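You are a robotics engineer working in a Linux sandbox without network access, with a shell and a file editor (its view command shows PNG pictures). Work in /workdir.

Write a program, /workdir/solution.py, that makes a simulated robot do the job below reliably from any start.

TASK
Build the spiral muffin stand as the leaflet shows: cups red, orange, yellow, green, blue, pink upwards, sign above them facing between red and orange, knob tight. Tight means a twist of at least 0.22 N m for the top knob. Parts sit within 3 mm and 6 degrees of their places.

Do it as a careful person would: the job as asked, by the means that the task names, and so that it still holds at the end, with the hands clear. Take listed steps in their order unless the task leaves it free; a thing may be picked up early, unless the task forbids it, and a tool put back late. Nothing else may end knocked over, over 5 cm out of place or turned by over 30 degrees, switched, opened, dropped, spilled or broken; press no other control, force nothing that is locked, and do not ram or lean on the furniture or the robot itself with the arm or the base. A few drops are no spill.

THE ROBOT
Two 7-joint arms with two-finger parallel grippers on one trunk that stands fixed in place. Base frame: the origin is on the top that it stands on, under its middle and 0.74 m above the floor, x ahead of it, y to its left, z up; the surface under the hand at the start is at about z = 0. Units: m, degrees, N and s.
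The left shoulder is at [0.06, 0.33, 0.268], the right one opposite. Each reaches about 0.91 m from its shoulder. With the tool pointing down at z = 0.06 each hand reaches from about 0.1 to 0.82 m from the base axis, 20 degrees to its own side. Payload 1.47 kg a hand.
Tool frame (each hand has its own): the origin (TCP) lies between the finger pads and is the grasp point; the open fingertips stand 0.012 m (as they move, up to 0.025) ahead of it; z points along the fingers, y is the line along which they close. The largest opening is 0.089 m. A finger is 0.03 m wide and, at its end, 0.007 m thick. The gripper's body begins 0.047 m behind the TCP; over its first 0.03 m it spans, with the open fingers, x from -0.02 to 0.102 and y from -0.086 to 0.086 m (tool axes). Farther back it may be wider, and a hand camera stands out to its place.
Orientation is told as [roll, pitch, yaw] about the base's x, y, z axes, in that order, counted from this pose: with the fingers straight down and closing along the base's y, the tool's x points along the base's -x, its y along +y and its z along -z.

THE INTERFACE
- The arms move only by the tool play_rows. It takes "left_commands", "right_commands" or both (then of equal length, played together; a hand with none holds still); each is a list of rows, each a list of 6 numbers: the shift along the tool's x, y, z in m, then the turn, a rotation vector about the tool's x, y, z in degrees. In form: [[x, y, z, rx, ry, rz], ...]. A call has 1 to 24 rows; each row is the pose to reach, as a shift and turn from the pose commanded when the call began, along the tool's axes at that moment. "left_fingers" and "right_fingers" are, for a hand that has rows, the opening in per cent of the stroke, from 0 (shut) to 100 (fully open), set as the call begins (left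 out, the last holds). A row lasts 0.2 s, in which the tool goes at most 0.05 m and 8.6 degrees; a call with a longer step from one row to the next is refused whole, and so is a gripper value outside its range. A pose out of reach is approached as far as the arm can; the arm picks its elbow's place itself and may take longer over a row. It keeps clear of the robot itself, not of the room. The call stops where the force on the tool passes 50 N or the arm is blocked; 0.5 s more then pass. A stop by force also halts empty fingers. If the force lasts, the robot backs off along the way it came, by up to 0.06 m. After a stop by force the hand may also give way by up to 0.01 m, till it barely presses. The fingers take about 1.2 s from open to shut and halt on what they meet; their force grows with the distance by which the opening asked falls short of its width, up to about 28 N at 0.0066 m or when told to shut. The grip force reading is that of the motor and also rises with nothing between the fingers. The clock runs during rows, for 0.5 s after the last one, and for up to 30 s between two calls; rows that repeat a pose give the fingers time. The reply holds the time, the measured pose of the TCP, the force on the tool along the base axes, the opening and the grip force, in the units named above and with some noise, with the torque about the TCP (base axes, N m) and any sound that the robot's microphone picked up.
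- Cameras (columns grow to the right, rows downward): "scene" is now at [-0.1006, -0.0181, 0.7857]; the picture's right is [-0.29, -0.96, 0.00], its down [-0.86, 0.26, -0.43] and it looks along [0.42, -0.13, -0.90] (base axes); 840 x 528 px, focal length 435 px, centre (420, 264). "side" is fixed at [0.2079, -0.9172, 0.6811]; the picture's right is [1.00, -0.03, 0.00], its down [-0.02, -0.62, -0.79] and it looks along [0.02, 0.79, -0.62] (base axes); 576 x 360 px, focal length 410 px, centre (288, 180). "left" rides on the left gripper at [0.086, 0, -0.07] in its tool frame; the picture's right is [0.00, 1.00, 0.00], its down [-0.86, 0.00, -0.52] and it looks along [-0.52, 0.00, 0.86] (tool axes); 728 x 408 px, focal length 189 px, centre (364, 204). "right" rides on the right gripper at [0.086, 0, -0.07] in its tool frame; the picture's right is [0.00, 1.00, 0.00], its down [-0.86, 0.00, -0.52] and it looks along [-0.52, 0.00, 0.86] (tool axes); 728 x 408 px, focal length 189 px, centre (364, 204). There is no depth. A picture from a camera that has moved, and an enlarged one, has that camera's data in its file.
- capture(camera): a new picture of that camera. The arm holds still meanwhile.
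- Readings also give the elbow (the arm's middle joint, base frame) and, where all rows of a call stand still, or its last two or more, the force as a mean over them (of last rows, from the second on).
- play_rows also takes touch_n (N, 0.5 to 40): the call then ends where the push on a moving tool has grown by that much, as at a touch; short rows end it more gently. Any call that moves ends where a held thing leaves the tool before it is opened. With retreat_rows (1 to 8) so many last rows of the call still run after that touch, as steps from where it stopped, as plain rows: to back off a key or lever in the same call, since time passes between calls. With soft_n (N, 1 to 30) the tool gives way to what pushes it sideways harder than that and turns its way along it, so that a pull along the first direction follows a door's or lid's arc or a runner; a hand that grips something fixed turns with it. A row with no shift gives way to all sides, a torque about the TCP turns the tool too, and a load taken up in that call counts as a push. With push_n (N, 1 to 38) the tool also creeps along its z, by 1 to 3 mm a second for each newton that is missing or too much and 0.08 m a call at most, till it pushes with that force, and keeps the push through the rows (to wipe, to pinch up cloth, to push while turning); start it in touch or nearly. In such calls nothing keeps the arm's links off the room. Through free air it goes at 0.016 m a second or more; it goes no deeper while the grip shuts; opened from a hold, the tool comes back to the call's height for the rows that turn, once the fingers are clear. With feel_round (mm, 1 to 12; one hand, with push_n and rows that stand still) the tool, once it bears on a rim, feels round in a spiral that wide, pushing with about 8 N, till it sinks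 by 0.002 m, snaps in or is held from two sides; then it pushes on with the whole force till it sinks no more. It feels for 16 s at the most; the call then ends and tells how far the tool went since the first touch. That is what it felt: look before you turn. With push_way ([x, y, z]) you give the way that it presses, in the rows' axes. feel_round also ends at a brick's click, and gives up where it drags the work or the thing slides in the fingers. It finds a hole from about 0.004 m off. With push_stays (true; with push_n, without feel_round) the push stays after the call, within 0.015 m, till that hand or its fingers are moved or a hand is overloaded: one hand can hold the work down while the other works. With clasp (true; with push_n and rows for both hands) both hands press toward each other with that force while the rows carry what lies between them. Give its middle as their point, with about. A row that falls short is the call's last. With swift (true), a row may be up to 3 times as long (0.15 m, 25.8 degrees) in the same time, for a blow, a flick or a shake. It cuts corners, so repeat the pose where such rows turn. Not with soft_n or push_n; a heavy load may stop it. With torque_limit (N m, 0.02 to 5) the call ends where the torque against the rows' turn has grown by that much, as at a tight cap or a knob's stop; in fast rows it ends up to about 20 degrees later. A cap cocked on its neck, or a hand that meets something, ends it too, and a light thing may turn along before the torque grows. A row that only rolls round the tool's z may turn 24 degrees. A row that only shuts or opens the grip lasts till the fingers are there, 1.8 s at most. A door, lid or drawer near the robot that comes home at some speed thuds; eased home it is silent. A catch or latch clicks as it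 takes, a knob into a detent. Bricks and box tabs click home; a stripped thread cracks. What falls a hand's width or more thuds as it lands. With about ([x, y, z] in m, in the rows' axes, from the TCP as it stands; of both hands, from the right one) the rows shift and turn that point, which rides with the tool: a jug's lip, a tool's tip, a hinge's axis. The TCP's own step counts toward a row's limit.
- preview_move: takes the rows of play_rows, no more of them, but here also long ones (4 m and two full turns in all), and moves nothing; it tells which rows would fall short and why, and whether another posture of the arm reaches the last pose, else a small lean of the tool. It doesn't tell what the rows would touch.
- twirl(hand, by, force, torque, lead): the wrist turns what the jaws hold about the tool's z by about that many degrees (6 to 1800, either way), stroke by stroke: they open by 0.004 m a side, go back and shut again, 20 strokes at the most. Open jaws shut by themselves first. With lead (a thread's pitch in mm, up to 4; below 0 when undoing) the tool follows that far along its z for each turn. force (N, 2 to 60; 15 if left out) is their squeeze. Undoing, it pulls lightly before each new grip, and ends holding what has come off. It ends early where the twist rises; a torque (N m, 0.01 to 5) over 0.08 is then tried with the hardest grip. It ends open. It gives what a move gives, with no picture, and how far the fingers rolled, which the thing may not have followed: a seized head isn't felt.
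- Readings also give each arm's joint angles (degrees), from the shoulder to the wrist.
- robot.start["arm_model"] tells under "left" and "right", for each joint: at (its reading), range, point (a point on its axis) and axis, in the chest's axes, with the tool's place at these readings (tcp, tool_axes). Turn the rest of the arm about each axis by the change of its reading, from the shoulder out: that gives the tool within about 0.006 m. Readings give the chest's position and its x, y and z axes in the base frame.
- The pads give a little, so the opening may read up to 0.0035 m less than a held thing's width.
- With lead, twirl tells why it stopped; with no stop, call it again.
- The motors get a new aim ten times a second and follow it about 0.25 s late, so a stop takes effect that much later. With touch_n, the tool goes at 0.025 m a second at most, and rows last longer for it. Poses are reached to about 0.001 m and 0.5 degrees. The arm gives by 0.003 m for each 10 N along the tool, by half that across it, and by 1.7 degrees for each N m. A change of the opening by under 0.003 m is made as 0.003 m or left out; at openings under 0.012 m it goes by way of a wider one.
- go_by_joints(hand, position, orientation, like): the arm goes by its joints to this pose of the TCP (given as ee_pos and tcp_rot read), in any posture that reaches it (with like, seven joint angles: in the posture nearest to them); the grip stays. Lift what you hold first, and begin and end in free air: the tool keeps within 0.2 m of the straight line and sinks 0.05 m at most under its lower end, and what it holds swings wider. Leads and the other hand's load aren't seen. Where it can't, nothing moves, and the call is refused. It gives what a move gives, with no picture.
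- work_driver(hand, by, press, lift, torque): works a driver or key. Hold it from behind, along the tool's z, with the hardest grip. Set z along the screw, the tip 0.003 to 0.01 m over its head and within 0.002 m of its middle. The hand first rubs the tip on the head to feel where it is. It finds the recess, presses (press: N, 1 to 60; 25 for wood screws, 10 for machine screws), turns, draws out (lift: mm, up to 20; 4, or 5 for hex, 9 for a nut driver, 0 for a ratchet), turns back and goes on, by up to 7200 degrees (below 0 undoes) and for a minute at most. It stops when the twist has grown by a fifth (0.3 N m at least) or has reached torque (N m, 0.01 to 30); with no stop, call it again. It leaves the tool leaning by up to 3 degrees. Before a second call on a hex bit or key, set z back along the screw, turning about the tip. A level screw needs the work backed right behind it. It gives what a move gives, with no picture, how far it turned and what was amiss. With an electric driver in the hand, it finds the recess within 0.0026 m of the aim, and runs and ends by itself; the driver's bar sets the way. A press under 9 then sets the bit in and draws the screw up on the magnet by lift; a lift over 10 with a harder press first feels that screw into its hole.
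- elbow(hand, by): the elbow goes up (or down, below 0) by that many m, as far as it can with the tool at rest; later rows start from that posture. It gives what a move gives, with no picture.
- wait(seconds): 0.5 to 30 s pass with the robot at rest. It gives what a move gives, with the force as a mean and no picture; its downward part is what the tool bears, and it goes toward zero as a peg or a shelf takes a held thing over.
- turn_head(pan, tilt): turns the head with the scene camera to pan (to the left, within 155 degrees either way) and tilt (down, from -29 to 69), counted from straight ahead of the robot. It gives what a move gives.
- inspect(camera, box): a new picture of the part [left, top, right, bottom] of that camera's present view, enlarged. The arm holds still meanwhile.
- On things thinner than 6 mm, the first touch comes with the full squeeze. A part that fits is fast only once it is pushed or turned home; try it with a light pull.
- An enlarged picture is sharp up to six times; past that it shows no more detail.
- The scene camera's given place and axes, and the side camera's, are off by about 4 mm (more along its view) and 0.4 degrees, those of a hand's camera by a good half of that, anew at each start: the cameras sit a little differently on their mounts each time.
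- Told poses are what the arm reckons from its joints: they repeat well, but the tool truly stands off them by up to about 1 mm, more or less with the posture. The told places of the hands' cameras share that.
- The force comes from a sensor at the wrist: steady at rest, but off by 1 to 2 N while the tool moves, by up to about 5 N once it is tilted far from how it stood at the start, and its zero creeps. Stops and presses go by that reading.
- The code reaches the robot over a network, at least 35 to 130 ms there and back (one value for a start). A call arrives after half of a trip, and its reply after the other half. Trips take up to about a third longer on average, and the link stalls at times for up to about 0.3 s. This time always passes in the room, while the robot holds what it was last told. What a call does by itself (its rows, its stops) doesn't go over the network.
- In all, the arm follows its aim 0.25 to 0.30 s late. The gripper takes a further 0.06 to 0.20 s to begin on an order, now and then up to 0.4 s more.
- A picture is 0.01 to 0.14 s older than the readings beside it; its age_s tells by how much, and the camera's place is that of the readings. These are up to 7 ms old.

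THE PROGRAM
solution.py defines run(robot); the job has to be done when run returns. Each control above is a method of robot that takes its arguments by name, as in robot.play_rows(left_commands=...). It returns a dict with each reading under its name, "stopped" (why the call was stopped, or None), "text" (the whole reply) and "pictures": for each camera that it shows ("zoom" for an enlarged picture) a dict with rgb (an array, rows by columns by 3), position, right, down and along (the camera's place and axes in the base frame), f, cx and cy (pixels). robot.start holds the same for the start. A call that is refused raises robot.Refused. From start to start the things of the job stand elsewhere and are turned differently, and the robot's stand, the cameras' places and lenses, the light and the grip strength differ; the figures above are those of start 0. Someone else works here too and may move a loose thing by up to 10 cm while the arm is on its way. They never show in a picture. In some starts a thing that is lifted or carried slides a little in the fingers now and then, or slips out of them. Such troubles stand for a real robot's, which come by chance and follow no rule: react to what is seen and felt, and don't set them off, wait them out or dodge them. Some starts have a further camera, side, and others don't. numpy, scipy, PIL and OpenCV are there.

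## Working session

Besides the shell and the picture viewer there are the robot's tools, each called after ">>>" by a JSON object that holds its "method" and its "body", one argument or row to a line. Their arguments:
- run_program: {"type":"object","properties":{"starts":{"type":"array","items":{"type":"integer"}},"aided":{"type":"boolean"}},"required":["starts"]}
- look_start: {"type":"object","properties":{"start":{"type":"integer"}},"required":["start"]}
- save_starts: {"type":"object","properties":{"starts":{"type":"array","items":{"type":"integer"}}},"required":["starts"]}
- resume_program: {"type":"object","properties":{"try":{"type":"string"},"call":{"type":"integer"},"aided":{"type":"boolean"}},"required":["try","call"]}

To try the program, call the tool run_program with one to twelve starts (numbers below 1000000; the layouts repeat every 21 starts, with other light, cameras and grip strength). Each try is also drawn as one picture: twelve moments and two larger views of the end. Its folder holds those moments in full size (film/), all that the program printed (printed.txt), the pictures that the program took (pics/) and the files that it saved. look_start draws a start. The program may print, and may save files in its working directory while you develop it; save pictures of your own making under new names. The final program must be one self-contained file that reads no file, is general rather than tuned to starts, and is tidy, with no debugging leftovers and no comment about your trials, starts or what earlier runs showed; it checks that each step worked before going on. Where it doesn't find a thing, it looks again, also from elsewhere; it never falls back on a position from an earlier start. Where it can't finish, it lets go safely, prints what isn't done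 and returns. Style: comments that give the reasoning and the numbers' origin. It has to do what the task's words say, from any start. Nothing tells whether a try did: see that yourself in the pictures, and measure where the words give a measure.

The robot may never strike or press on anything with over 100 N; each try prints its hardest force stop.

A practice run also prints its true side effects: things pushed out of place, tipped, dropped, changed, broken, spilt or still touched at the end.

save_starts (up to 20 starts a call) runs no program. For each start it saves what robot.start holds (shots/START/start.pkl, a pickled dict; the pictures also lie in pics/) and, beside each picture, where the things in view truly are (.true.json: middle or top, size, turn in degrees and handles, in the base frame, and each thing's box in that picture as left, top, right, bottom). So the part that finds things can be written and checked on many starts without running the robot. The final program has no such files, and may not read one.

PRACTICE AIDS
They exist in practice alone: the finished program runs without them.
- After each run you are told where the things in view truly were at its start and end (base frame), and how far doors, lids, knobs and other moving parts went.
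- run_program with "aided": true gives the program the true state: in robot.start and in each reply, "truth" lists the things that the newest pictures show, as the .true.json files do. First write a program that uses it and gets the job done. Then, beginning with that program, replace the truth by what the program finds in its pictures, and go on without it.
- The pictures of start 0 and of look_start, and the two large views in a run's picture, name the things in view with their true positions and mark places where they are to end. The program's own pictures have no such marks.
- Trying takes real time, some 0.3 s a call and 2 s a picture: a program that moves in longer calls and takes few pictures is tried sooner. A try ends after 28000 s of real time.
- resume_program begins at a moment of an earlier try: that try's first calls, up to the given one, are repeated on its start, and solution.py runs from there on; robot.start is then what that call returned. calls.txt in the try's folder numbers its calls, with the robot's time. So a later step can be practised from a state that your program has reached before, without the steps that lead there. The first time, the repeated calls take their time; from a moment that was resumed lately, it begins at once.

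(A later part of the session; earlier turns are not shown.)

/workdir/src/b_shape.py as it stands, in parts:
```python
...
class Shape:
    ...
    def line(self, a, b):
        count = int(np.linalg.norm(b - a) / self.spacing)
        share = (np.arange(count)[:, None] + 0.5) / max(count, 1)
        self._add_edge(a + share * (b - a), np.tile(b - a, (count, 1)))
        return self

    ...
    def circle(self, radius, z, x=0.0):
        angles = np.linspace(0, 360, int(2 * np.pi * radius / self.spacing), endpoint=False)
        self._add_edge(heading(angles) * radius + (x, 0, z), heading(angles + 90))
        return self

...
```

```bash
cd /workdir; ls; ls dev src runs; cat src/a_base.py src/b_shape.py
```

```text
dev
mont.py
pics
runs
shots
solution.py
src
start0
dev:
caps.py
dims.py
dims2.py
dims_head.py
dims_tail.py
e1.py
e2.py
e3.py
e4.py
e5.py
e6.py
e7.py
e8.py
kin0.py
kin1.py
lib0.py
ov.py
ov2.py
vis0.py

runs:
002_start0
003_start0
004_start0
005_start18
006_start18
007_start18
008_start18
009_start18
010_start18
011_start18

src:
a_base.py
b_shape.py
import itertools

import cv2
import numpy as np
from scipy import ndimage
from scipy.spatial import ConvexHull
from scipy.spatial.transform import Rotation

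# ---------------------------------------------------------------------------------------------
# Poses: 4 x 4 matrices in metres; angles are degrees unless a name or docstring says otherwise.
# ---------------------------------------------------------------------------------------------
HANDS = ("left", "right")
TOOL_DOWN = np.diag([-1.0, 1.0, -1.0])  # the tool's axes at roll = pitch = yaw = 0
UP = np.array([0.0, 0.0, 1.0])


def pose_of(position=(0, 0, 0), axes=np.eye(3)):
    pose = np.eye(4)
    pose[:3, :3], pose[:3, 3] = axes, position
    return pose


def turn(axis, angle):
    return Rotation.from_euler(axis, angle, degrees=True).as_matrix()


def upright(x, y, z, yaw):
    return pose_of((x, y, z), turn("z", yaw))


def nudge(change):
    """The pose for a shift (first three numbers) and a rotation vector (last three)."""
    return pose_of(change[:3], Rotation.from_rotvec(change[3:6], degrees=True).as_matrix())


def change_of(pose):
    return np.r_[pose[:3, 3], Rotation.from_matrix(pose[:3, :3]).as_rotvec(degrees=True)]


def shifted(pose, shift):
    return pose_of(pose[:3, 3] + shift, pose[:3, :3])


def inverse(pose):
    return pose_of(-pose[:3, 3] @ pose[:3, :3], pose[:3, :3].T)


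def apply(pose, points):
    return np.asarray(points) @ pose[:3, :3].T + pose[:3, 3]


def yaw_of(pose):
    return np.degrees(np.arctan2(pose[1, 0] - pose[0, 1], pose[0, 0] + pose[1, 1]))


def lean_of(pose):
    return np.degrees(np.arccos(np.clip(pose[2, 2], -1, 1)))


def wrap(angle, period=360.0):
    return (angle + period / 2) % period - period / 2


def heading(angle):
    angle = np.radians(angle)
    return np.stack([np.cos(angle), np.sin(angle), np.zeros_like(angle)], -1)


def unit(vectors):
    return vectors / np.maximum(np.linalg.norm(vectors, axis=-1, keepdims=True), 1e-12)


def apart(a, b):
    """The level distance between two poses."""
    return np.linalg.norm(a[:2, 3] - b[:2, 3])


# ---------------------------------------------------------------------------------------------
# Shapes: the edges that a camera can see of a thing, and the convex solids that hide them.
# ---------------------------------------------------------------------------------------------
class Shape:
    """A thing in its own frame, built from convex solids. Sizes are given in millimetres."""

    def __init__(self, spacing=1.5):
        self.spacing = spacing
        self.points, self.tangents = np.empty((0, 3)), np.empty((0, 3))
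        self.solids, self.cones, self.corners = [], [], []

    def _add_edge(self, points, tangents):
        self.points = np.r_[self.points, points / 1000]
        self.tangents = np.r_[self.tangents, unit(tangents)]

    def _add_solid(self, corners):
        planes = np.unique(ConvexHull(corners / 1000).equations.round(7), axis=0)
        planes[:, 3] += 0.00012  # a little smaller, so that a solid does not hide its own edges
        self.solids.append(planes)
        self.corners.append(corners / 1000)

    def line(self, a, b):
        count = int(np.linalg.norm(b - a) / self.spacing)
        share = (np.arange(count)[:, None] + 0.5) / max(count, 1)
        self._add_edge(a + share * (b - a), np.tile(b - a, (count, 1)))
        return self

    def outline(self, corners):
        for a, b in zip(corners, np.roll(corners, 1, 0)):
            self.line(a, b)
        return self

    def circle(self, radius, z, x=0.0):
        angles = np.linspace(0, 360, int(2 * np.pi * radius / self.spacing), endpoint=False)
        self._add_edge(heading(angles) * radius + (x, 0, z), heading(angles + 90))
        return self

    def turned(self, profile, x=0.0):
        """A convex solid of revolution from its (radius, height) corners, lowest first."""
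        ring = heading(np.arange(0, 360, 15.0))
        self._add_solid(np.concatenate([ring * radius + (x, 0, z) for radius, z in profile]))
        for radius, z in profile:
            self.circle(radius, z, x)
        self.cones += [np.r_[x, low, high] / 1000 for low, high in zip(profile, profile[1:])]
        return self

    def prism(self, low, high):
        self._add_solid(np.r_[low, high])
        for a, b in zip(low, high):
            self.line(a, b)
        return self.outline(low).outline(high)

    def box(self, xs, ys, zs):
        plan = [(xs[0], ys[0]), (xs[1], ys[0]), (xs[1], ys[1]), (xs[0], ys[1])]
        return self.prism(*(np.c_[plan, np.full(4, float(z))] for z in zs))

    def hides(self, points, eye):
        """Which points lie behind or inside this thing, seen from the eye (own frame)."""
        hidden = np.zeros(len(points), bool)
        for planes in self.solids:
            start = points @ planes[:, :3].T + planes[:, 3]
            slope = eye @ planes[:, :3].T + planes[:, 3] - start
            crossing = -start / np.where(np.abs(slope) < 1e-12, 1e-12, slope)
            enters = np.where(slope < 0, crossing, 0).max(1).clip(0)
            hidden |= enters < np.where(slope >= 0, crossing, 1).min(1).clip(None, 1)
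        return hidden

    def edges(self, eye):
        """Points and directions of the edges and round flanks that the eye sees (own frame)."""
        points, tangents = [self.points], [self.tangents]
        for x, r0, z0, r1, z1 in self.cones:
            count = int(1000 * np.hypot(r1 - r0, z1 - z0) / self.spacing)
            reach = max(np.hypot(eye[0] - x, eye[1]), 1e-9)
            # The sight line grazes a cone where its radius, carried on to the eye's height,
            # is the eye's distance from the axis times the cosine of the angle between them.
            cosine = (r0 + (r1 - r0) * (eye[2] - z0) / (z1 - z0)) / reach
            for side in (-1, 1) if count and abs(cosine) < 1 else ():
                out = heading(np.degrees(np.arctan2(eye[1], eye[0] - x) + side * np.arccos(cosine)))
                a, b = out * r0 + (x, 0, z0), out * r1 + (x, 0, z1)
                points.append(a + (np.arange(count)[:, None] + 0.5) / count * (b - a))
                tangents.append(np.tile(unit(b - a), (count, 1)))
        points, tangents = np.concatenate(points), np.concatenate(tangents)
        seen = ~self.hides(points, eye)
        return points[seen], tangents[seen]


def hexagon(across_flats, z, yaw=0.0):
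    """Corners of a hexagon with a flat facing along yaw."""
    return heading(np.arange(30, 390, 60.0) + yaw) * across_flats / np.sqrt(3) + (0, 0, z)
```

```bash
cd /workdir; cat dev/lib0.py dev/kin1.py dev/caps.py dev/vis0.py mont.py
```

```text
import numpy as np, pickle, time
from scipy.spatial.transform import Rotation as Rot
R0=np.diag([-1.,1,-1])
def rpy2R(r): return Rot.from_euler('xyz',r,degrees=True).as_matrix()@R0
def R2rpy(R): return Rot.from_matrix(R@R0).as_euler('xyz',degrees=True)
def Rz(a): return Rot.from_euler('z',a,degrees=True).as_matrix()
def Ry(a): return Rot.from_euler('y',a,degrees=True).as_matrix()
def toolR(yaw,tilt=0): return Rz(yaw)@Ry(tilt)@R0
class Bot:
    def __init__(s,robot):
        s.r=robot; s.last=robot.start; s.cmd={}
        for h in('left','right'): s.sync(h)
        s.shots=[]
    def pose(s,h): return np.array(s.last[h+'_ee_pos']),rpy2R(s.last[h+'_tcp_rot'])
    def sync(s,h): s.cmd[h]=s.pose(h)
    def show(s,h,tag=''):
        r=s.last
        print(tag,'t',r['time'],'p',r[h+'_ee_pos'],'rot',r[h+'_tcp_rot'],'F',r[h+'_wrist_force'],'T',r[h+'_wrist_torque'],'w',r[h+'_width'],'g',r[h+'_grasp_force'],'stop',r['stopped'],[l for l in r['text'].split('\n') if not l.startswith(('left','right','time','chest','head'))])
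    def rows(s,h,p,R,step=0.045,turn=8,n=None):
        p0,Ra=s.cmd[h]
        d=Ra.T@(np.array(p)-p0); rv=Rot.from_matrix(Ra.T@R).as_rotvec(degrees=True)
        n=n or int(max(1,np.ceil(np.linalg.norm(d)/step),np.ceil(np.linalg.norm(rv)/turn)))
        return [[float(v) for v in np.r_[d,rv]*(i+1)/n] for i in range(n)]
    def move(s,h,p,R=None,step=0.045,turn=8,fingers=None,hold=0,**kw):
        p=np.array(p,float)
        if R is None:R=s.cmd[h][1]
        rows=s.rows(h,p,R,step,turn)
        if len(rows)+hold>24:
            p0,Ra=s.cmd[h];m=np.array(rows[len(rows)//2-1])
            r=s.move(h,p0+Ra@m[:3],Ra@Rot.from_rotvec(m[3:],degrees=True).as_matrix(),step,turn,fingers,**kw)
            if r['stopped']: return r
            return s.move(h,p,R,step,turn,None,hold,**kw)
        a={h+'_commands':rows+[rows[-1]]*hold}
        if fingers is not None:a[h+'_fingers']=fingers
        s.last=s.r.play_rows(**a,**kw)
        s.cmd[h]=(p,R)
        if s.last['stopped'] or 'push_n' in kw or 'soft_n' in kw: s.sync(h)
        return s.last
    def grip(s,h,w):
        s.last=s.r.play_rows(**{h+'_commands':[[0]*6],h+'_fingers':float(w/0.0887*100)}); return s.last
    def joints(s,h,p,R,like=None):
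        kw={} if like is None else dict(like=[float(x) for x in like])
        s.last=s.r.go_by_joints(hand=h,position=[float(x) for x in p],orientation=[float(x) for x in R2rpy(R)],**kw); s.sync(h); return s.last
    def look(s,cam,pt=None,rad=0.05,tag=''):
        if pt is None:
            r=s.r.capture(camera=cam); pic=r['pictures'][cam]; s.base=getattr(s,'base',{}); s.base[cam]=pic
        else:
            c=s.camnow(cam); d=np.array(pt)-c['position']; z=d@c['along']
            u=c['cx']+c['f']*(d@c['right'])/z; v=c['cy']+c['f']*(d@c['down'])/z
            H,W=c['rgb'].shape[:2]; hh=max(rad*c['f']/z,H/12); ww=hh*W/H
            hh=min(hh,H/2);ww=min(ww,W/2)
            u=np.clip(u,ww,W-ww);v=np.clip(v,hh,H-hh)
            r=s.r.inspect(camera=cam,box=[int(u-ww),int(v-hh),int(u+ww),int(v+hh)]); pic=r['pictures']['zoom']
        s.shots.append(dict(tag=tag,cam=cam,pic=pic,state={k:v for k,v in s.last.items() if k not in('pictures',)},truth=r.get('truth')))
        return pic
    def camnow(s,cam):
        if cam in('left','right'):
            p,R=s.pose(cam); c=dict(s.r.start['pictures'].get(cam) or dict(f=189.2,cx=364,cy=204,rgb=np.zeros((408,728,3))))
            c['position']=p+R@[.086,0,-.07]; c['right']=R@[0,1,0]; c['down']=R@[-.8564,0,-.5163]; c['along']=R@[-.5163,0,.8564]
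            return c
        return getattr(s,'base',{}).get(cam) or s.r.start['pictures'][cam]
    def save(s,name='shots.pkl'): pickle.dump(s.shots,open(name,'wb'))
def thing(r,name,k=0): return [t for t in r['truth'] if t['name']==name][k]
def setup(robot):
    b=Bot(robot)
    C={h:Chain(robot.start['arm_model'][h],np.array(robot.start['chest position'])) for h in('left','right')}
    def go(h,p,R,q3=0):
        q=C[h].simple(p,R,q3)
        if q is None: print('no ik',h,p);return False
        try: b.joints(h,p,R,q)
        except robot.Refused as e: print('refused',e);return False
        b.cmd[h]=(np.array(p,float),R)
        return True
    return b,C,go
def tipz(w): return 0.012+np.sqrt(.055**2-(.035465-(.0887-w)/2)**2)-.042039
def tr(b,*names):
    r=b.r.capture(camera='scene')
    for t in r['truth']:
        if any(n in t['name'] for n in names) and (t['centre'][2]>0.015 or 'arm' not in t['name']): print('   TRUTH',t['name'],t['centre'],t['yaw'],t['tilt'],t['foot_top_z'])
def turn_about(axis, angle):
    """Rotation matrices about one unit axis for an array of angles (radians)."""
    x, y, z = axis
    k = np.array([[0, -z, y], [z, 0, -x], [-y, x, 0]])
    angle = np.asarray(angle)[..., None, None]
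    return np.eye(3) + np.sin(angle) * k + (1 - np.cos(angle)) * (k @ k)

class Chain:
    def __init__(self, model, chest):
        points, axes = np.array(model['point']) + chest, np.array(model['axis'])
        axes /= np.linalg.norm(axes, axis=1)[:, None]
        tcp, tool = np.array(model['tcp']) + chest, np.array(model['tool_axes']).T
        for i in range(7):
            back = turn_about(axes[i], -np.radians(model['at'][i]))
            points[i + 1:] = (points[i + 1:] - points[i]) @ back.T + points[i]
            axes[i + 1:] = axes[i + 1:] @ back.T
            tcp, tool = back @ (tcp - points[i]) + points[i], back @ tool
        self.points, self.axes, self.tcp, self.tool = points, np.round(axes), tcp, np.round(tool)
        self.low, self.high = np.radians(model['range']).T
    def frames(self, q):
        q = np.atleast_2d(q)
        n = len(q)
        rot, pos = np.empty((n, 8, 3, 3)), np.empty((n, 8, 3))
        r, p = np.broadcast_to(np.eye(3), (n, 3, 3)), np.broadcast_to(self.points[0], (n, 3))
        for i in range(7):
            if i:
                p = p + r @ (self.points[i] - self.points[i - 1])
            r = r @ turn_about(self.axes[i], q[:, i])
            rot[:, i], pos[:, i] = r, p
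        rot[:, 7], pos[:, 7] = r @ self.tool, p + r @ (self.tcp - self.points[6])
        return rot, pos
    def jac(self,q,p,R):
        rot,pos=self.frames(q)
        ax=np.einsum('nijk,ik->nij',rot[:,:7],self.axes)
        J=np.concatenate([np.cross(ax,pos[:,7:]-pos[:,:7]),ax*0.3],2).transpose(0,2,1)
        e=np.c_[p-pos[:,7],0.3*Rot.from_matrix(R@rot[:,7].transpose(0,2,1)).as_rotvec()]
        return J,e
    def solve(self,q,p,R,free=np.ones(7),it=40):
        q=np.array(np.atleast_2d(q),float)
        for _ in range(it):
            J,e=self.jac(q,p,R); J=J*free
            dq=np.einsum('nji,nj->ni',J,np.linalg.solve(J@J.transpose(0,2,1)+2e-4*np.eye(6),e[...,None])[...,0])
            q+=dq/np.maximum(1,np.abs(dq).max(1,keepdims=True)/0.4)
        return q,np.linalg.norm(self.jac(q,p,R)[1],axis=1)
    def simple(self,p,R,q3=0):
        d=np.array(p)-self.points[0]; s=self.axes[0][2]
        q=np.radians([s*np.degrees(np.arctan2(d[1],d[0]))-q3,0,q3,110,0,70,0])
        Q=np.tile(q,(3,1));Q[:,6]=[-2,0,2]
        Q,e=self.solve(Q,np.array(p),R,np.array([1,1,0,1,1,1,1.]))
        Q=(Q+np.pi)%(2*np.pi)-np.pi
        ok=(e<1e-3)&(Q>self.low).all(1)&(Q<self.high).all(1)
        return np.degrees(Q[ok][0]) if ok.any() else None
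CAPS=[(-1,(0,0,-.268),(0,0,-.11),.048),
(0,(0,0,-.11),(0,0,0),.046),(0,(0,0,0),(0,.10,0),.048),
(1,(0,.10,0),(0,.10,.11),.045),(1,(0,.10,.11),(0,0,.11),.047),(1,(0,0,.11),(0,0,.2),.047),
(2,(0,0,-.09),(0.0525,0,0),.048),(2,(0.0525,0,0),(0.0525,-.09,0),.044),
(3,(0,-.09,0),(-.0775,-.09,.08),.04),(3,(-.0775,-.09,.08),(-.0775,0,.08),.044),(3,(-.0775,0,.08),(-.0775,0,.18),.044),
(4,(0,0,-.16),(0,0,-.13),.042),(4,(0,0,-.13),(0,-.07,-.06),.035),(4,(0,-.07,-.06),(0,-.07,0),.036),(4,(0,-.07,0),(0,0,0),.04),
(5,(0,0,0),(-.076,0,0),.042),(5,(-.076,0,-0.01),(-.076,0,.09),.04),
(7,(0,0,-.15),(0,0,-.11),.04)]
TRUNK=[((0,0,0.02),(0,0,.1),.05),((0.05,0,.12),(-.03,0,.12),.025),((-0.02,0,.12),(-.18,0,.75),.022)]
class View:
    def __init__(self, picture, camera, mount=np.zeros(6)):
        self.camera, self.rgb = camera, picture["rgb"]
        self.f, self.centre = picture["f"], np.array([picture["cx"], picture["cy"]]) - 0.5
        axes = np.c_[picture["right"], picture["down"], picture["along"]]
        self.told = pose_of(picture["position"], Rotation.from_matrix(axes).as_matrix())
        self.pose = self.told @ nudge(mount)
        light = cv2.GaussianBlur(np.log(self.rgb.astype(np.float32) + 25), (0, 0), 1.3)
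        mix = np.float32([[1 / 3, 1 / 3, 1 / 3], [1, -1, 0], [0.5, 0.5, -1]])
        self.features = cv2.transform(light, mix)
        self.blockers=[]
    def pixels(self, local):
        return self.centre + self.f * local[..., :2] / np.maximum(local[..., 2:], 1e-4)
    def project(self,points): return self.pixels(apply(inverse(self.pose),points))
    def edges(self,shape,pose,margin=4):
        eye=self.pose[:3,3]
        points,tangents=shape.edges(apply(inverse(pose),eye))
        world=apply(pose,points)
        uv=self.project(world)
        seen=((uv>margin)&(uv<np.array(self.rgb.shape[1::-1])-margin)).all(1)
        for other,place in self.blockers:
            seen&=~other.hides(apply(inverse(place),world),apply(inverse(place),eye))
        along=unit(self.project(apply(pose,points+1e-4*tangents))-uv)
        return points[seen],uv[seen],np.c_[-along[seen,1],along[seen,0]]
    def match(self,uv,normals,reach):
        steps=np.arange(-reach-2,reach+3.)
        at=uv[:,None]+steps[:,None]*normals[:,None]
        side=2*np.c_[normals[:,1],-normals[:,0]][:,None]
        profile=sum(cv2.remap(self.features,(at+k*side).astype(np.float32),None,cv2.INTER_LINEAR,borderMode=cv2.BORDER_REPLICATE) for k in(-1,0,1))/3
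        slope=np.linalg.norm(profile[:,2:]-profile[:,:-2],axis=2)/2
        a,b,c=slope[:,:-2],slope[:,1:-1],slope[:,2:]
        steps=steps[2:-2]
        worth=np.where((b>=a)&(b>c),b,0)**.5*np.exp(-0.7*(steps/reach)**2)
        best=worth.argmax(1)[:,None]
        a,b,c,worth=(np.take_along_axis(v,best,1)[:,0] for v in(a,b,c,worth))
        offset=steps[best[:,0]]+np.clip(0.5*(a-c)/np.minimum(a-2*b+c,-1e-9),-.5,.5)
        return offset,np.where(worth>0,b,0)
def draw(view,shape,pose,im=None):
    im=view.rgb[...,::-1].copy() if im is None else im
    p,uv,n=view.edges(shape,pose)
    for u in uv: cv2.circle(im,(int(round(u[0]*4)),int(round(u[1]*4))),3,(0,255,0),-1,cv2.LINE_AA,2)
    return im
def grid(ims,cols,out='/tmp/a.png',w=606,h=340):
    ims=[cv2.resize(i,(w,h),interpolation=cv2.INTER_AREA) for i in ims]
    while len(ims)%cols:ims.append(ims[0]*0)
    cv2.imwrite(out,np.vstack([np.hstack(ims[i:i+cols]) for i in range(0,len(ims),cols)]))
import sys
from PIL import Image, ImageDraw
def mont(files,out,cols=2,scale=1.0,label=True):
    ims=[Image.open(f).convert('RGB') for f in files]
    ims=[i.resize((int(i.width*scale),int(i.height*scale)),Image.LANCZOS) if scale!=1 else i for i in ims]
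    w=max(i.width for i in ims);h=max(i.height for i in ims)
    W=Image.new('RGB',(w*cols,h*((len(ims)+cols-1)//cols)))
    d=ImageDraw.Draw(W)
    for j,i in enumerate(ims):
        W.paste(i,((j%cols)*w,(j//cols)*h))
        if label: d.text(((j%cols)*w+3,(j//cols)*h+3),'/'.join(files[j].split('/')[-3:]),fill=(255,255,0))
    W.save(out)
if __name__=='__main__':
    mont(sys.argv[4:],sys.argv[1],int(sys.argv[2]),float(sys.argv[3]))
```

```bash
cd /workdir; python mont.py /tmp/a.png 2 1 start0/pics/000_scene.png shots/1/pics/000_scene.png shots/12/pics/000_scene.png shots/16/pics/000_scene.png; ls shots/1 shots/1/pics; python - <<'E'
import json
d=json.load(open('/workdir/shots/1/pics/000_scene.true.json'))
print(type(d))
for t in (d if isinstance(d,list) else d.get('things',d)): print(t)
E
```

```text
shots/1:
pics
start.pkl

shots/1/pics:
000_left.json
000_left.png
000_left.true.json
000_right.json
000_right.png
000_right.true.json
000_scene.json
000_scene.png
000_scene.true.json
000_side.json
000_side.png
000_side.true.json
<class 'dict'>
{'name': 'stand foot', 'centre': [0.207, 0.255, 0.122], 'size': [0.164, 0.164, 0.243], 'yaw': -89.0, 'tilt': 0, 'foot_top_z': [0.0, 0.243], 'box': [341, 194, 417, 295]}
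{'name': 'thick collar', 'centre': [0.41, 0.411, 0.009], 'size': [0.036, 0.036, 0.018], 'yaw': -94.0, 'tilt': 0, 'foot_top_z': [0.0, 0.018], 'box': [349, 158, 365, 174]}
{'name': 'stand arm', 'centre': [0.086, 0.437, 0.013], 'size': [0.113, 0.03, 0.026], 'yaw': -168.0, 'tilt': 0, 'foot_top_z': [0.0, 0.026], 'box': [263, 291, 275, 302]}
{'name': 'red muffin cup', 'centre': [0.258, -0.02, 0.014], 'size': [0.058, 0.058, 0.028], 'yaw': -79.0, 'tilt': 0, 'foot_top_z': [0.0, 0.028], 'box': [496, 268, 525, 296]}
{'name': 'stand arm', 'centre': [0.032, 0.184, 0.013], 'size': [0.113, 0.03, 0.026], 'yaw': -134.0, 'tilt': 0, 'foot_top_z': [0.0, 0.026], 'box': [357, 317, 388, 375]}
{'name': 'orange muffin cup', 'centre': [0.383, 0.537, 0.014], 'size': [0.058, 0.058, 0.028], 'yaw': -88.0, 'tilt': 0, 'foot_top_z': [0.0, 0.028], 'box': [291, 144, 316, 166]}
{'name': 'stand arm', 'centre': [0.333, 0.339, 0.013], 'size': [0.113, 0.03, 0.026], 'yaw': 81.0, 'tilt': 0, 'foot_top_z': [0.0, 0.026], 'box': [349, 188, 391, 216]}
{'name': 'yellow muffin cup', 'centre': [0.356, -0.044, 0.014], 'size': [0.058, 0.058, 0.028], 'yaw': -83.0, 'tilt': 0, 'foot_top_z': [0.0, 0.028], 'box': [522, 235, 549, 261]}
{'name': 'stand arm', 'centre': [0.318, -0.125, 0.013], 'size': [0.113, 0.03, 0.026], 'yaw': -166.0, 'tilt': 0, 'foot_top_z': [0.0, 0.026], 'box': [557, 252, 575, 306]}
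{'name': 'green muffin cup', 'centre': [0.109, 0.544, 0.014], 'size': [0.058, 0.058, 0.028], 'yaw': -96.0, 'tilt': 0, 'foot_top_z': [0.0, 0.028]}
{'name': 'stand arm', 'centre': [0.447, 0.034, 0.013], 'size': [0.113, 0.03, 0.026], 'yaw': -60.0, 'tilt': 0, 'foot_top_z': [0.0, 0.026], 'box': [487, 199, 536, 216]}
{'name': 'blue muffin cup', 'centre': [0.086, 0.065, 0.014], 'size': [0.058, 0.058, 0.028], 'yaw': -102.0, 'tilt': 0, 'foot_top_z': [0.0, 0.028], 'box': [425, 327, 456, 357]}
{'name': 'stand arm', 'centre': [0.205, 0.073, 0.013], 'size': [0.113, 0.03, 0.026], 'yaw': -163.0, 'tilt': 0, 'foot_top_z': [0.0, 0.026], 'box': [450, 263, 467, 318]}
{'name': 'pink muffin cup', 'centre': [0.284, 0.486, 0.014], 'size': [0.058, 0.058, 0.028], 'yaw': -109.0, 'tilt': 0, 'foot_top_z': [0.0, 0.028]}
{'name': 'name sign', 'centre': [0.376, 0.171, 0.013], 'size': [0.076, 0.033, 0.026], 'yaw': -132.0, 'tilt': 0, 'foot_top_z': [0.0, 0.026], 'box': [431, 196, 452, 228]}
{'name': 'thin collar', 'centre': [0.395, 0.296, 0.004], 'size': [0.03, 0.03, 0.008], 'yaw': 159.0, 'tilt': 0, 'foot_top_z': [0.0, 0.008], 'box': [391, 182, 404, 194]}
```

View /tmp/a.png

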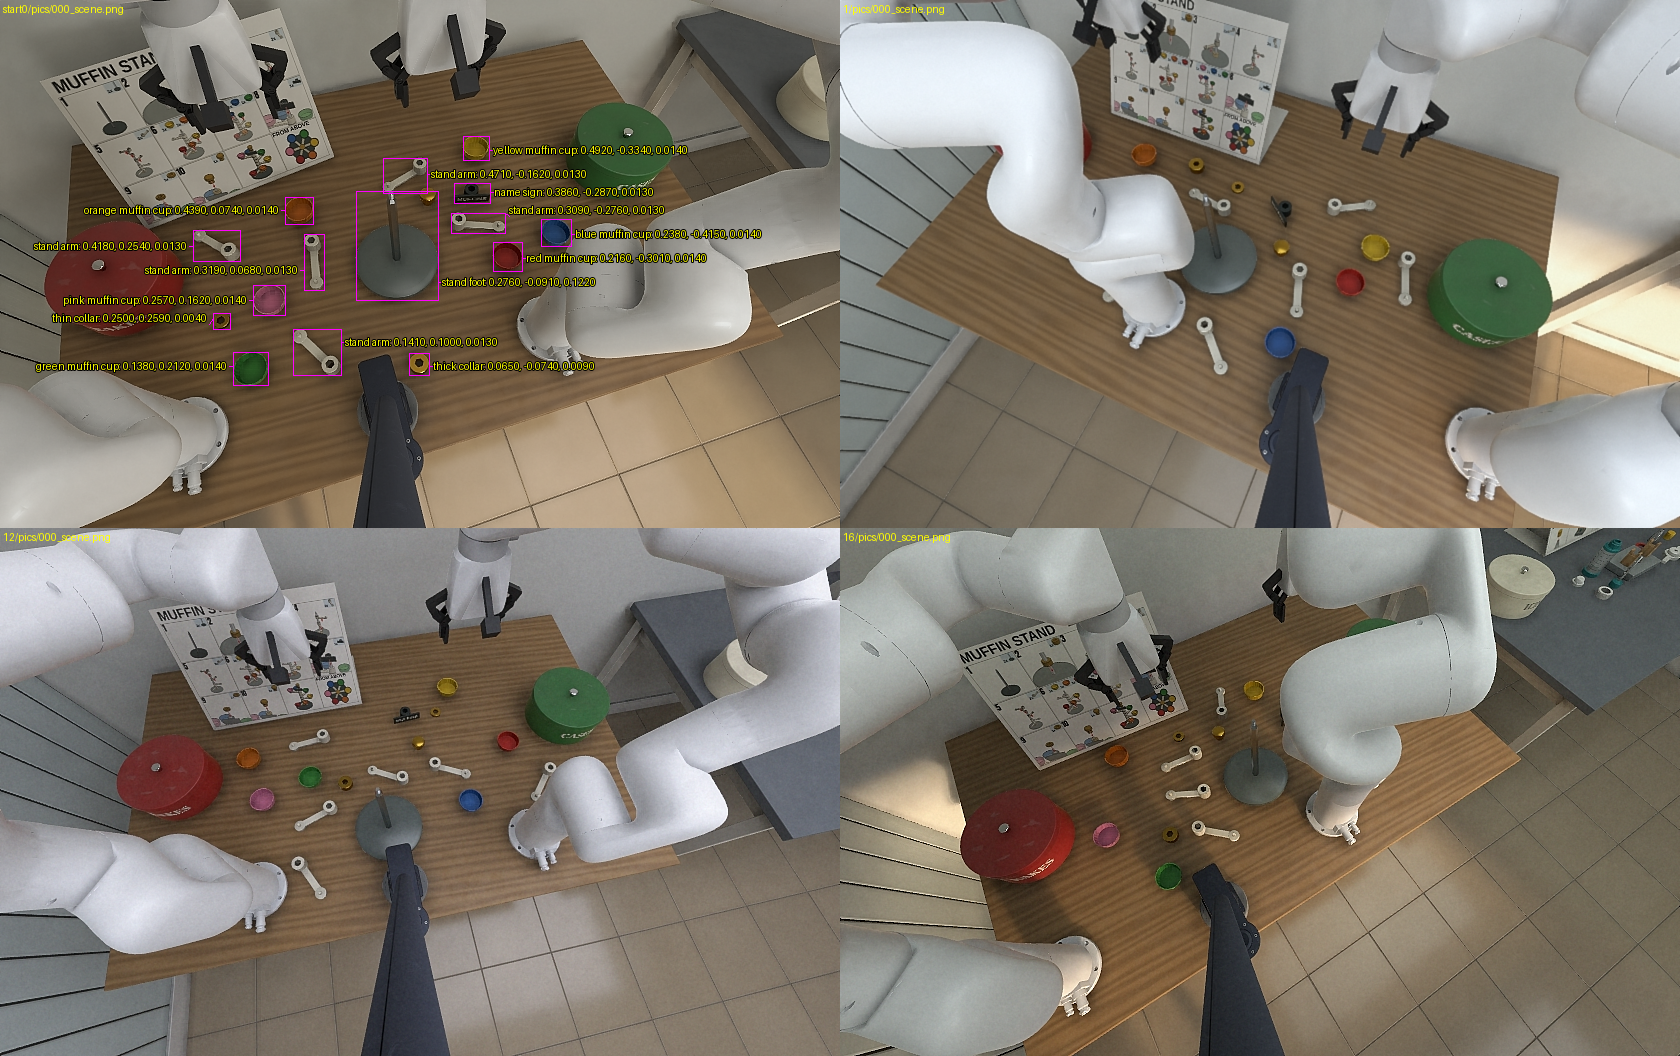

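```bash
cd /workdir; cat > dev/lay.py <<'E'
import json,glob,numpy as np,cv2,pickle
def layout(s):
    out={}
    for f in glob.glob(f'/workdir/shots/{s}/pics/*.true.json'):
        d=json.load(open(f))
        L=d if isinstance(d,list) else [v for v in d.values() if isinstance(v,list)][0]
        for t in L: out[(t['name'],tuple(t['centre']))]=t
    return list(out.values())
if __name__=='__main__':
    ims=[]
    for s in range(20):
        im=np.full((260,400,3),255,np.uint8);k=270
        P=lambda x,y:(int(200-y*k),int(230-x*k))
        for y in(.33,-.33): cv2.circle(im,P(.06,y),int(.05*k),(120,120,120),-1)
        cv2.circle(im,P(0,0),int(.05*k),(60,60,60),-1)
        L=layout(s)
        for t in L:
            x,y,z=t['centre'];n=t['name']
            col={'red':(0,0,255),'ora':(0,140,255),'yel':(0,220,220),'gre':(0,160,0),'blu':(255,0,0),'pin':(200,100,255)}.get(n[:3],(0,0,0))
            if 'arm' in n:
                d=np.array([np.cos(np.radians(t['yaw'])),np.sin(np.radians(t['yaw']))]);h=np.array([x,y])-.0415*d
                cv2.circle(im,P(*h),4,col,-1);cv2.line(im,P(*h),P(*(h+.095*d)),col,2)
            else: cv2.circle(im,P(x,y),int(t['size'][0]/2*k),col if 'collar' not in n else (0,150,180),1 if 'foot' in n else -1)
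        cv2.putText(im,f'{s} n={len(L)}',(5,15),0,.5,(0,0,0));cv2.rectangle(im,(0,0),(399,259),(0,0,0))
        ims.append(im)
    cv2.imwrite('/tmp/a.png',np.vstack([np.hstack(ims[i:i+4]) for i in range(0,20,4)]))
E
python dev/lay.py; python -c "
import json;d=json.load(open('/workdir/shots/1/pics/000_scene.true.json'));print(d.keys())
import sys;sys.path.insert(0,'dev')
from lay import *
print({t['name'] for s in range(20) for t in layout(s)})
import pickle
st=pickle.load(open('shots/1/start.pkl','rb'));print(st.keys());print(st['arm_model']['left']);print(st['text'])
"
```

```text
dict_keys(['time_s', 'things'])
{'stand foot', 'yellow muffin cup', 'blue muffin cup', 'stand arm', 'green muffin cup', 'red muffin cup', 'orange muffin cup', 'pink muffin cup', 'thin collar', 'name sign', 'thick collar'}
dict_keys(['stopped', 'text', 'time', 'left_ee_pos', 'left_tcp_rot', 'left_wrist_force', 'left_wrist_torque', 'left_width', 'left_grasp_force', 'left_joint angles', 'left_elbow', 'right_ee_pos', 'right_tcp_rot', 'right_wrist_force', 'right_wrist_torque', 'right_width', 'right_grasp_force', 'right_joint angles', 'right_elbow', 'chest position', 'chest axes', 'head pan, tilt', 'pictures', 'arm_model'])
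{'at': [-32.22, -14.32, 5.67, 121.87, 1.54, 72.49, 152.76], 'range': [[-175.0, 175.0], [-116.0, 118.0], [-175.0, 175.0], [-3.0, 181.0], [-175.0, 175.0], [-95.0, 178.0], [-175.0, 175.0]], 'point': [[0.06, 0.33, 0.0], [0.06, 0.33, 0.0], [-0.0013, 0.2914, 0.2839], [0.0443, 0.314, 0.2969], [0.3565, 0.4719, 0.2671], [0.3565, 0.4719, 0.2671], [0.424, 0.5065, 0.1699]], 'axis': [[0.0, 0.0, -1.0], [-0.5331, 0.846, 0.0], [0.2092, 0.1318, -0.9689], [-0.4495, 0.893, 0.0245], [-0.848, -0.4351, 0.3025], [-0.4568, 0.8895, -0.0012], [0.0011, 0.0019, 1.0]], 'slides': [False, False, False, False, False, False, False], 'tcp': [0.4238, 0.5062, 0.0201], 'tool_axes': [[-1.0, 0.001, 0.0011], [0.001, 1.0, -0.0019], [-0.0011, -0.0019, -1.0]]}
time: 0.0
left_ee_pos: [0.4237, 0.5062, 0.2881]
left_tcp_rot: [-0.1, 0.1, -0.1]
left_wrist_force: [0.0, 0.0, 0.0]
left_wrist_torque: [0.0, 0.0, 0.0]
left_width: 0.0888
left_grasp_force: 0.2
left_joint angles: [-32.2, -14.3, 5.7, 121.9, 1.5, 72.5, 152.8]
left_elbow: [0.0439, 0.314, 0.565]
right_ee_pos: [0.3901, 0.0333, 0.2865]
right_tcp_rot: [0.0, 0.0, 0.0]
right_wrist_force: [0.0, 0.0, 0.0]
right_wrist_torque: [0.0, 0.0, 0.0]
right_width: 0.0888
right_grasp_force: 0.1
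right_joint angles: [43.1, 2.4, 4.7, 104.5, -0.2, 73.1, -132.1]
right_elbow: [0.1039, -0.2831, 0.5589]
chest position: [0.0, 0.0001, 0.2678]
chest axes: [[1.0, 0.0, 0.0], [0.0, 1.0, 0.0], [0.0, 0.0, 1.0]]
head pan, tilt: [23.4, 65.1]
```

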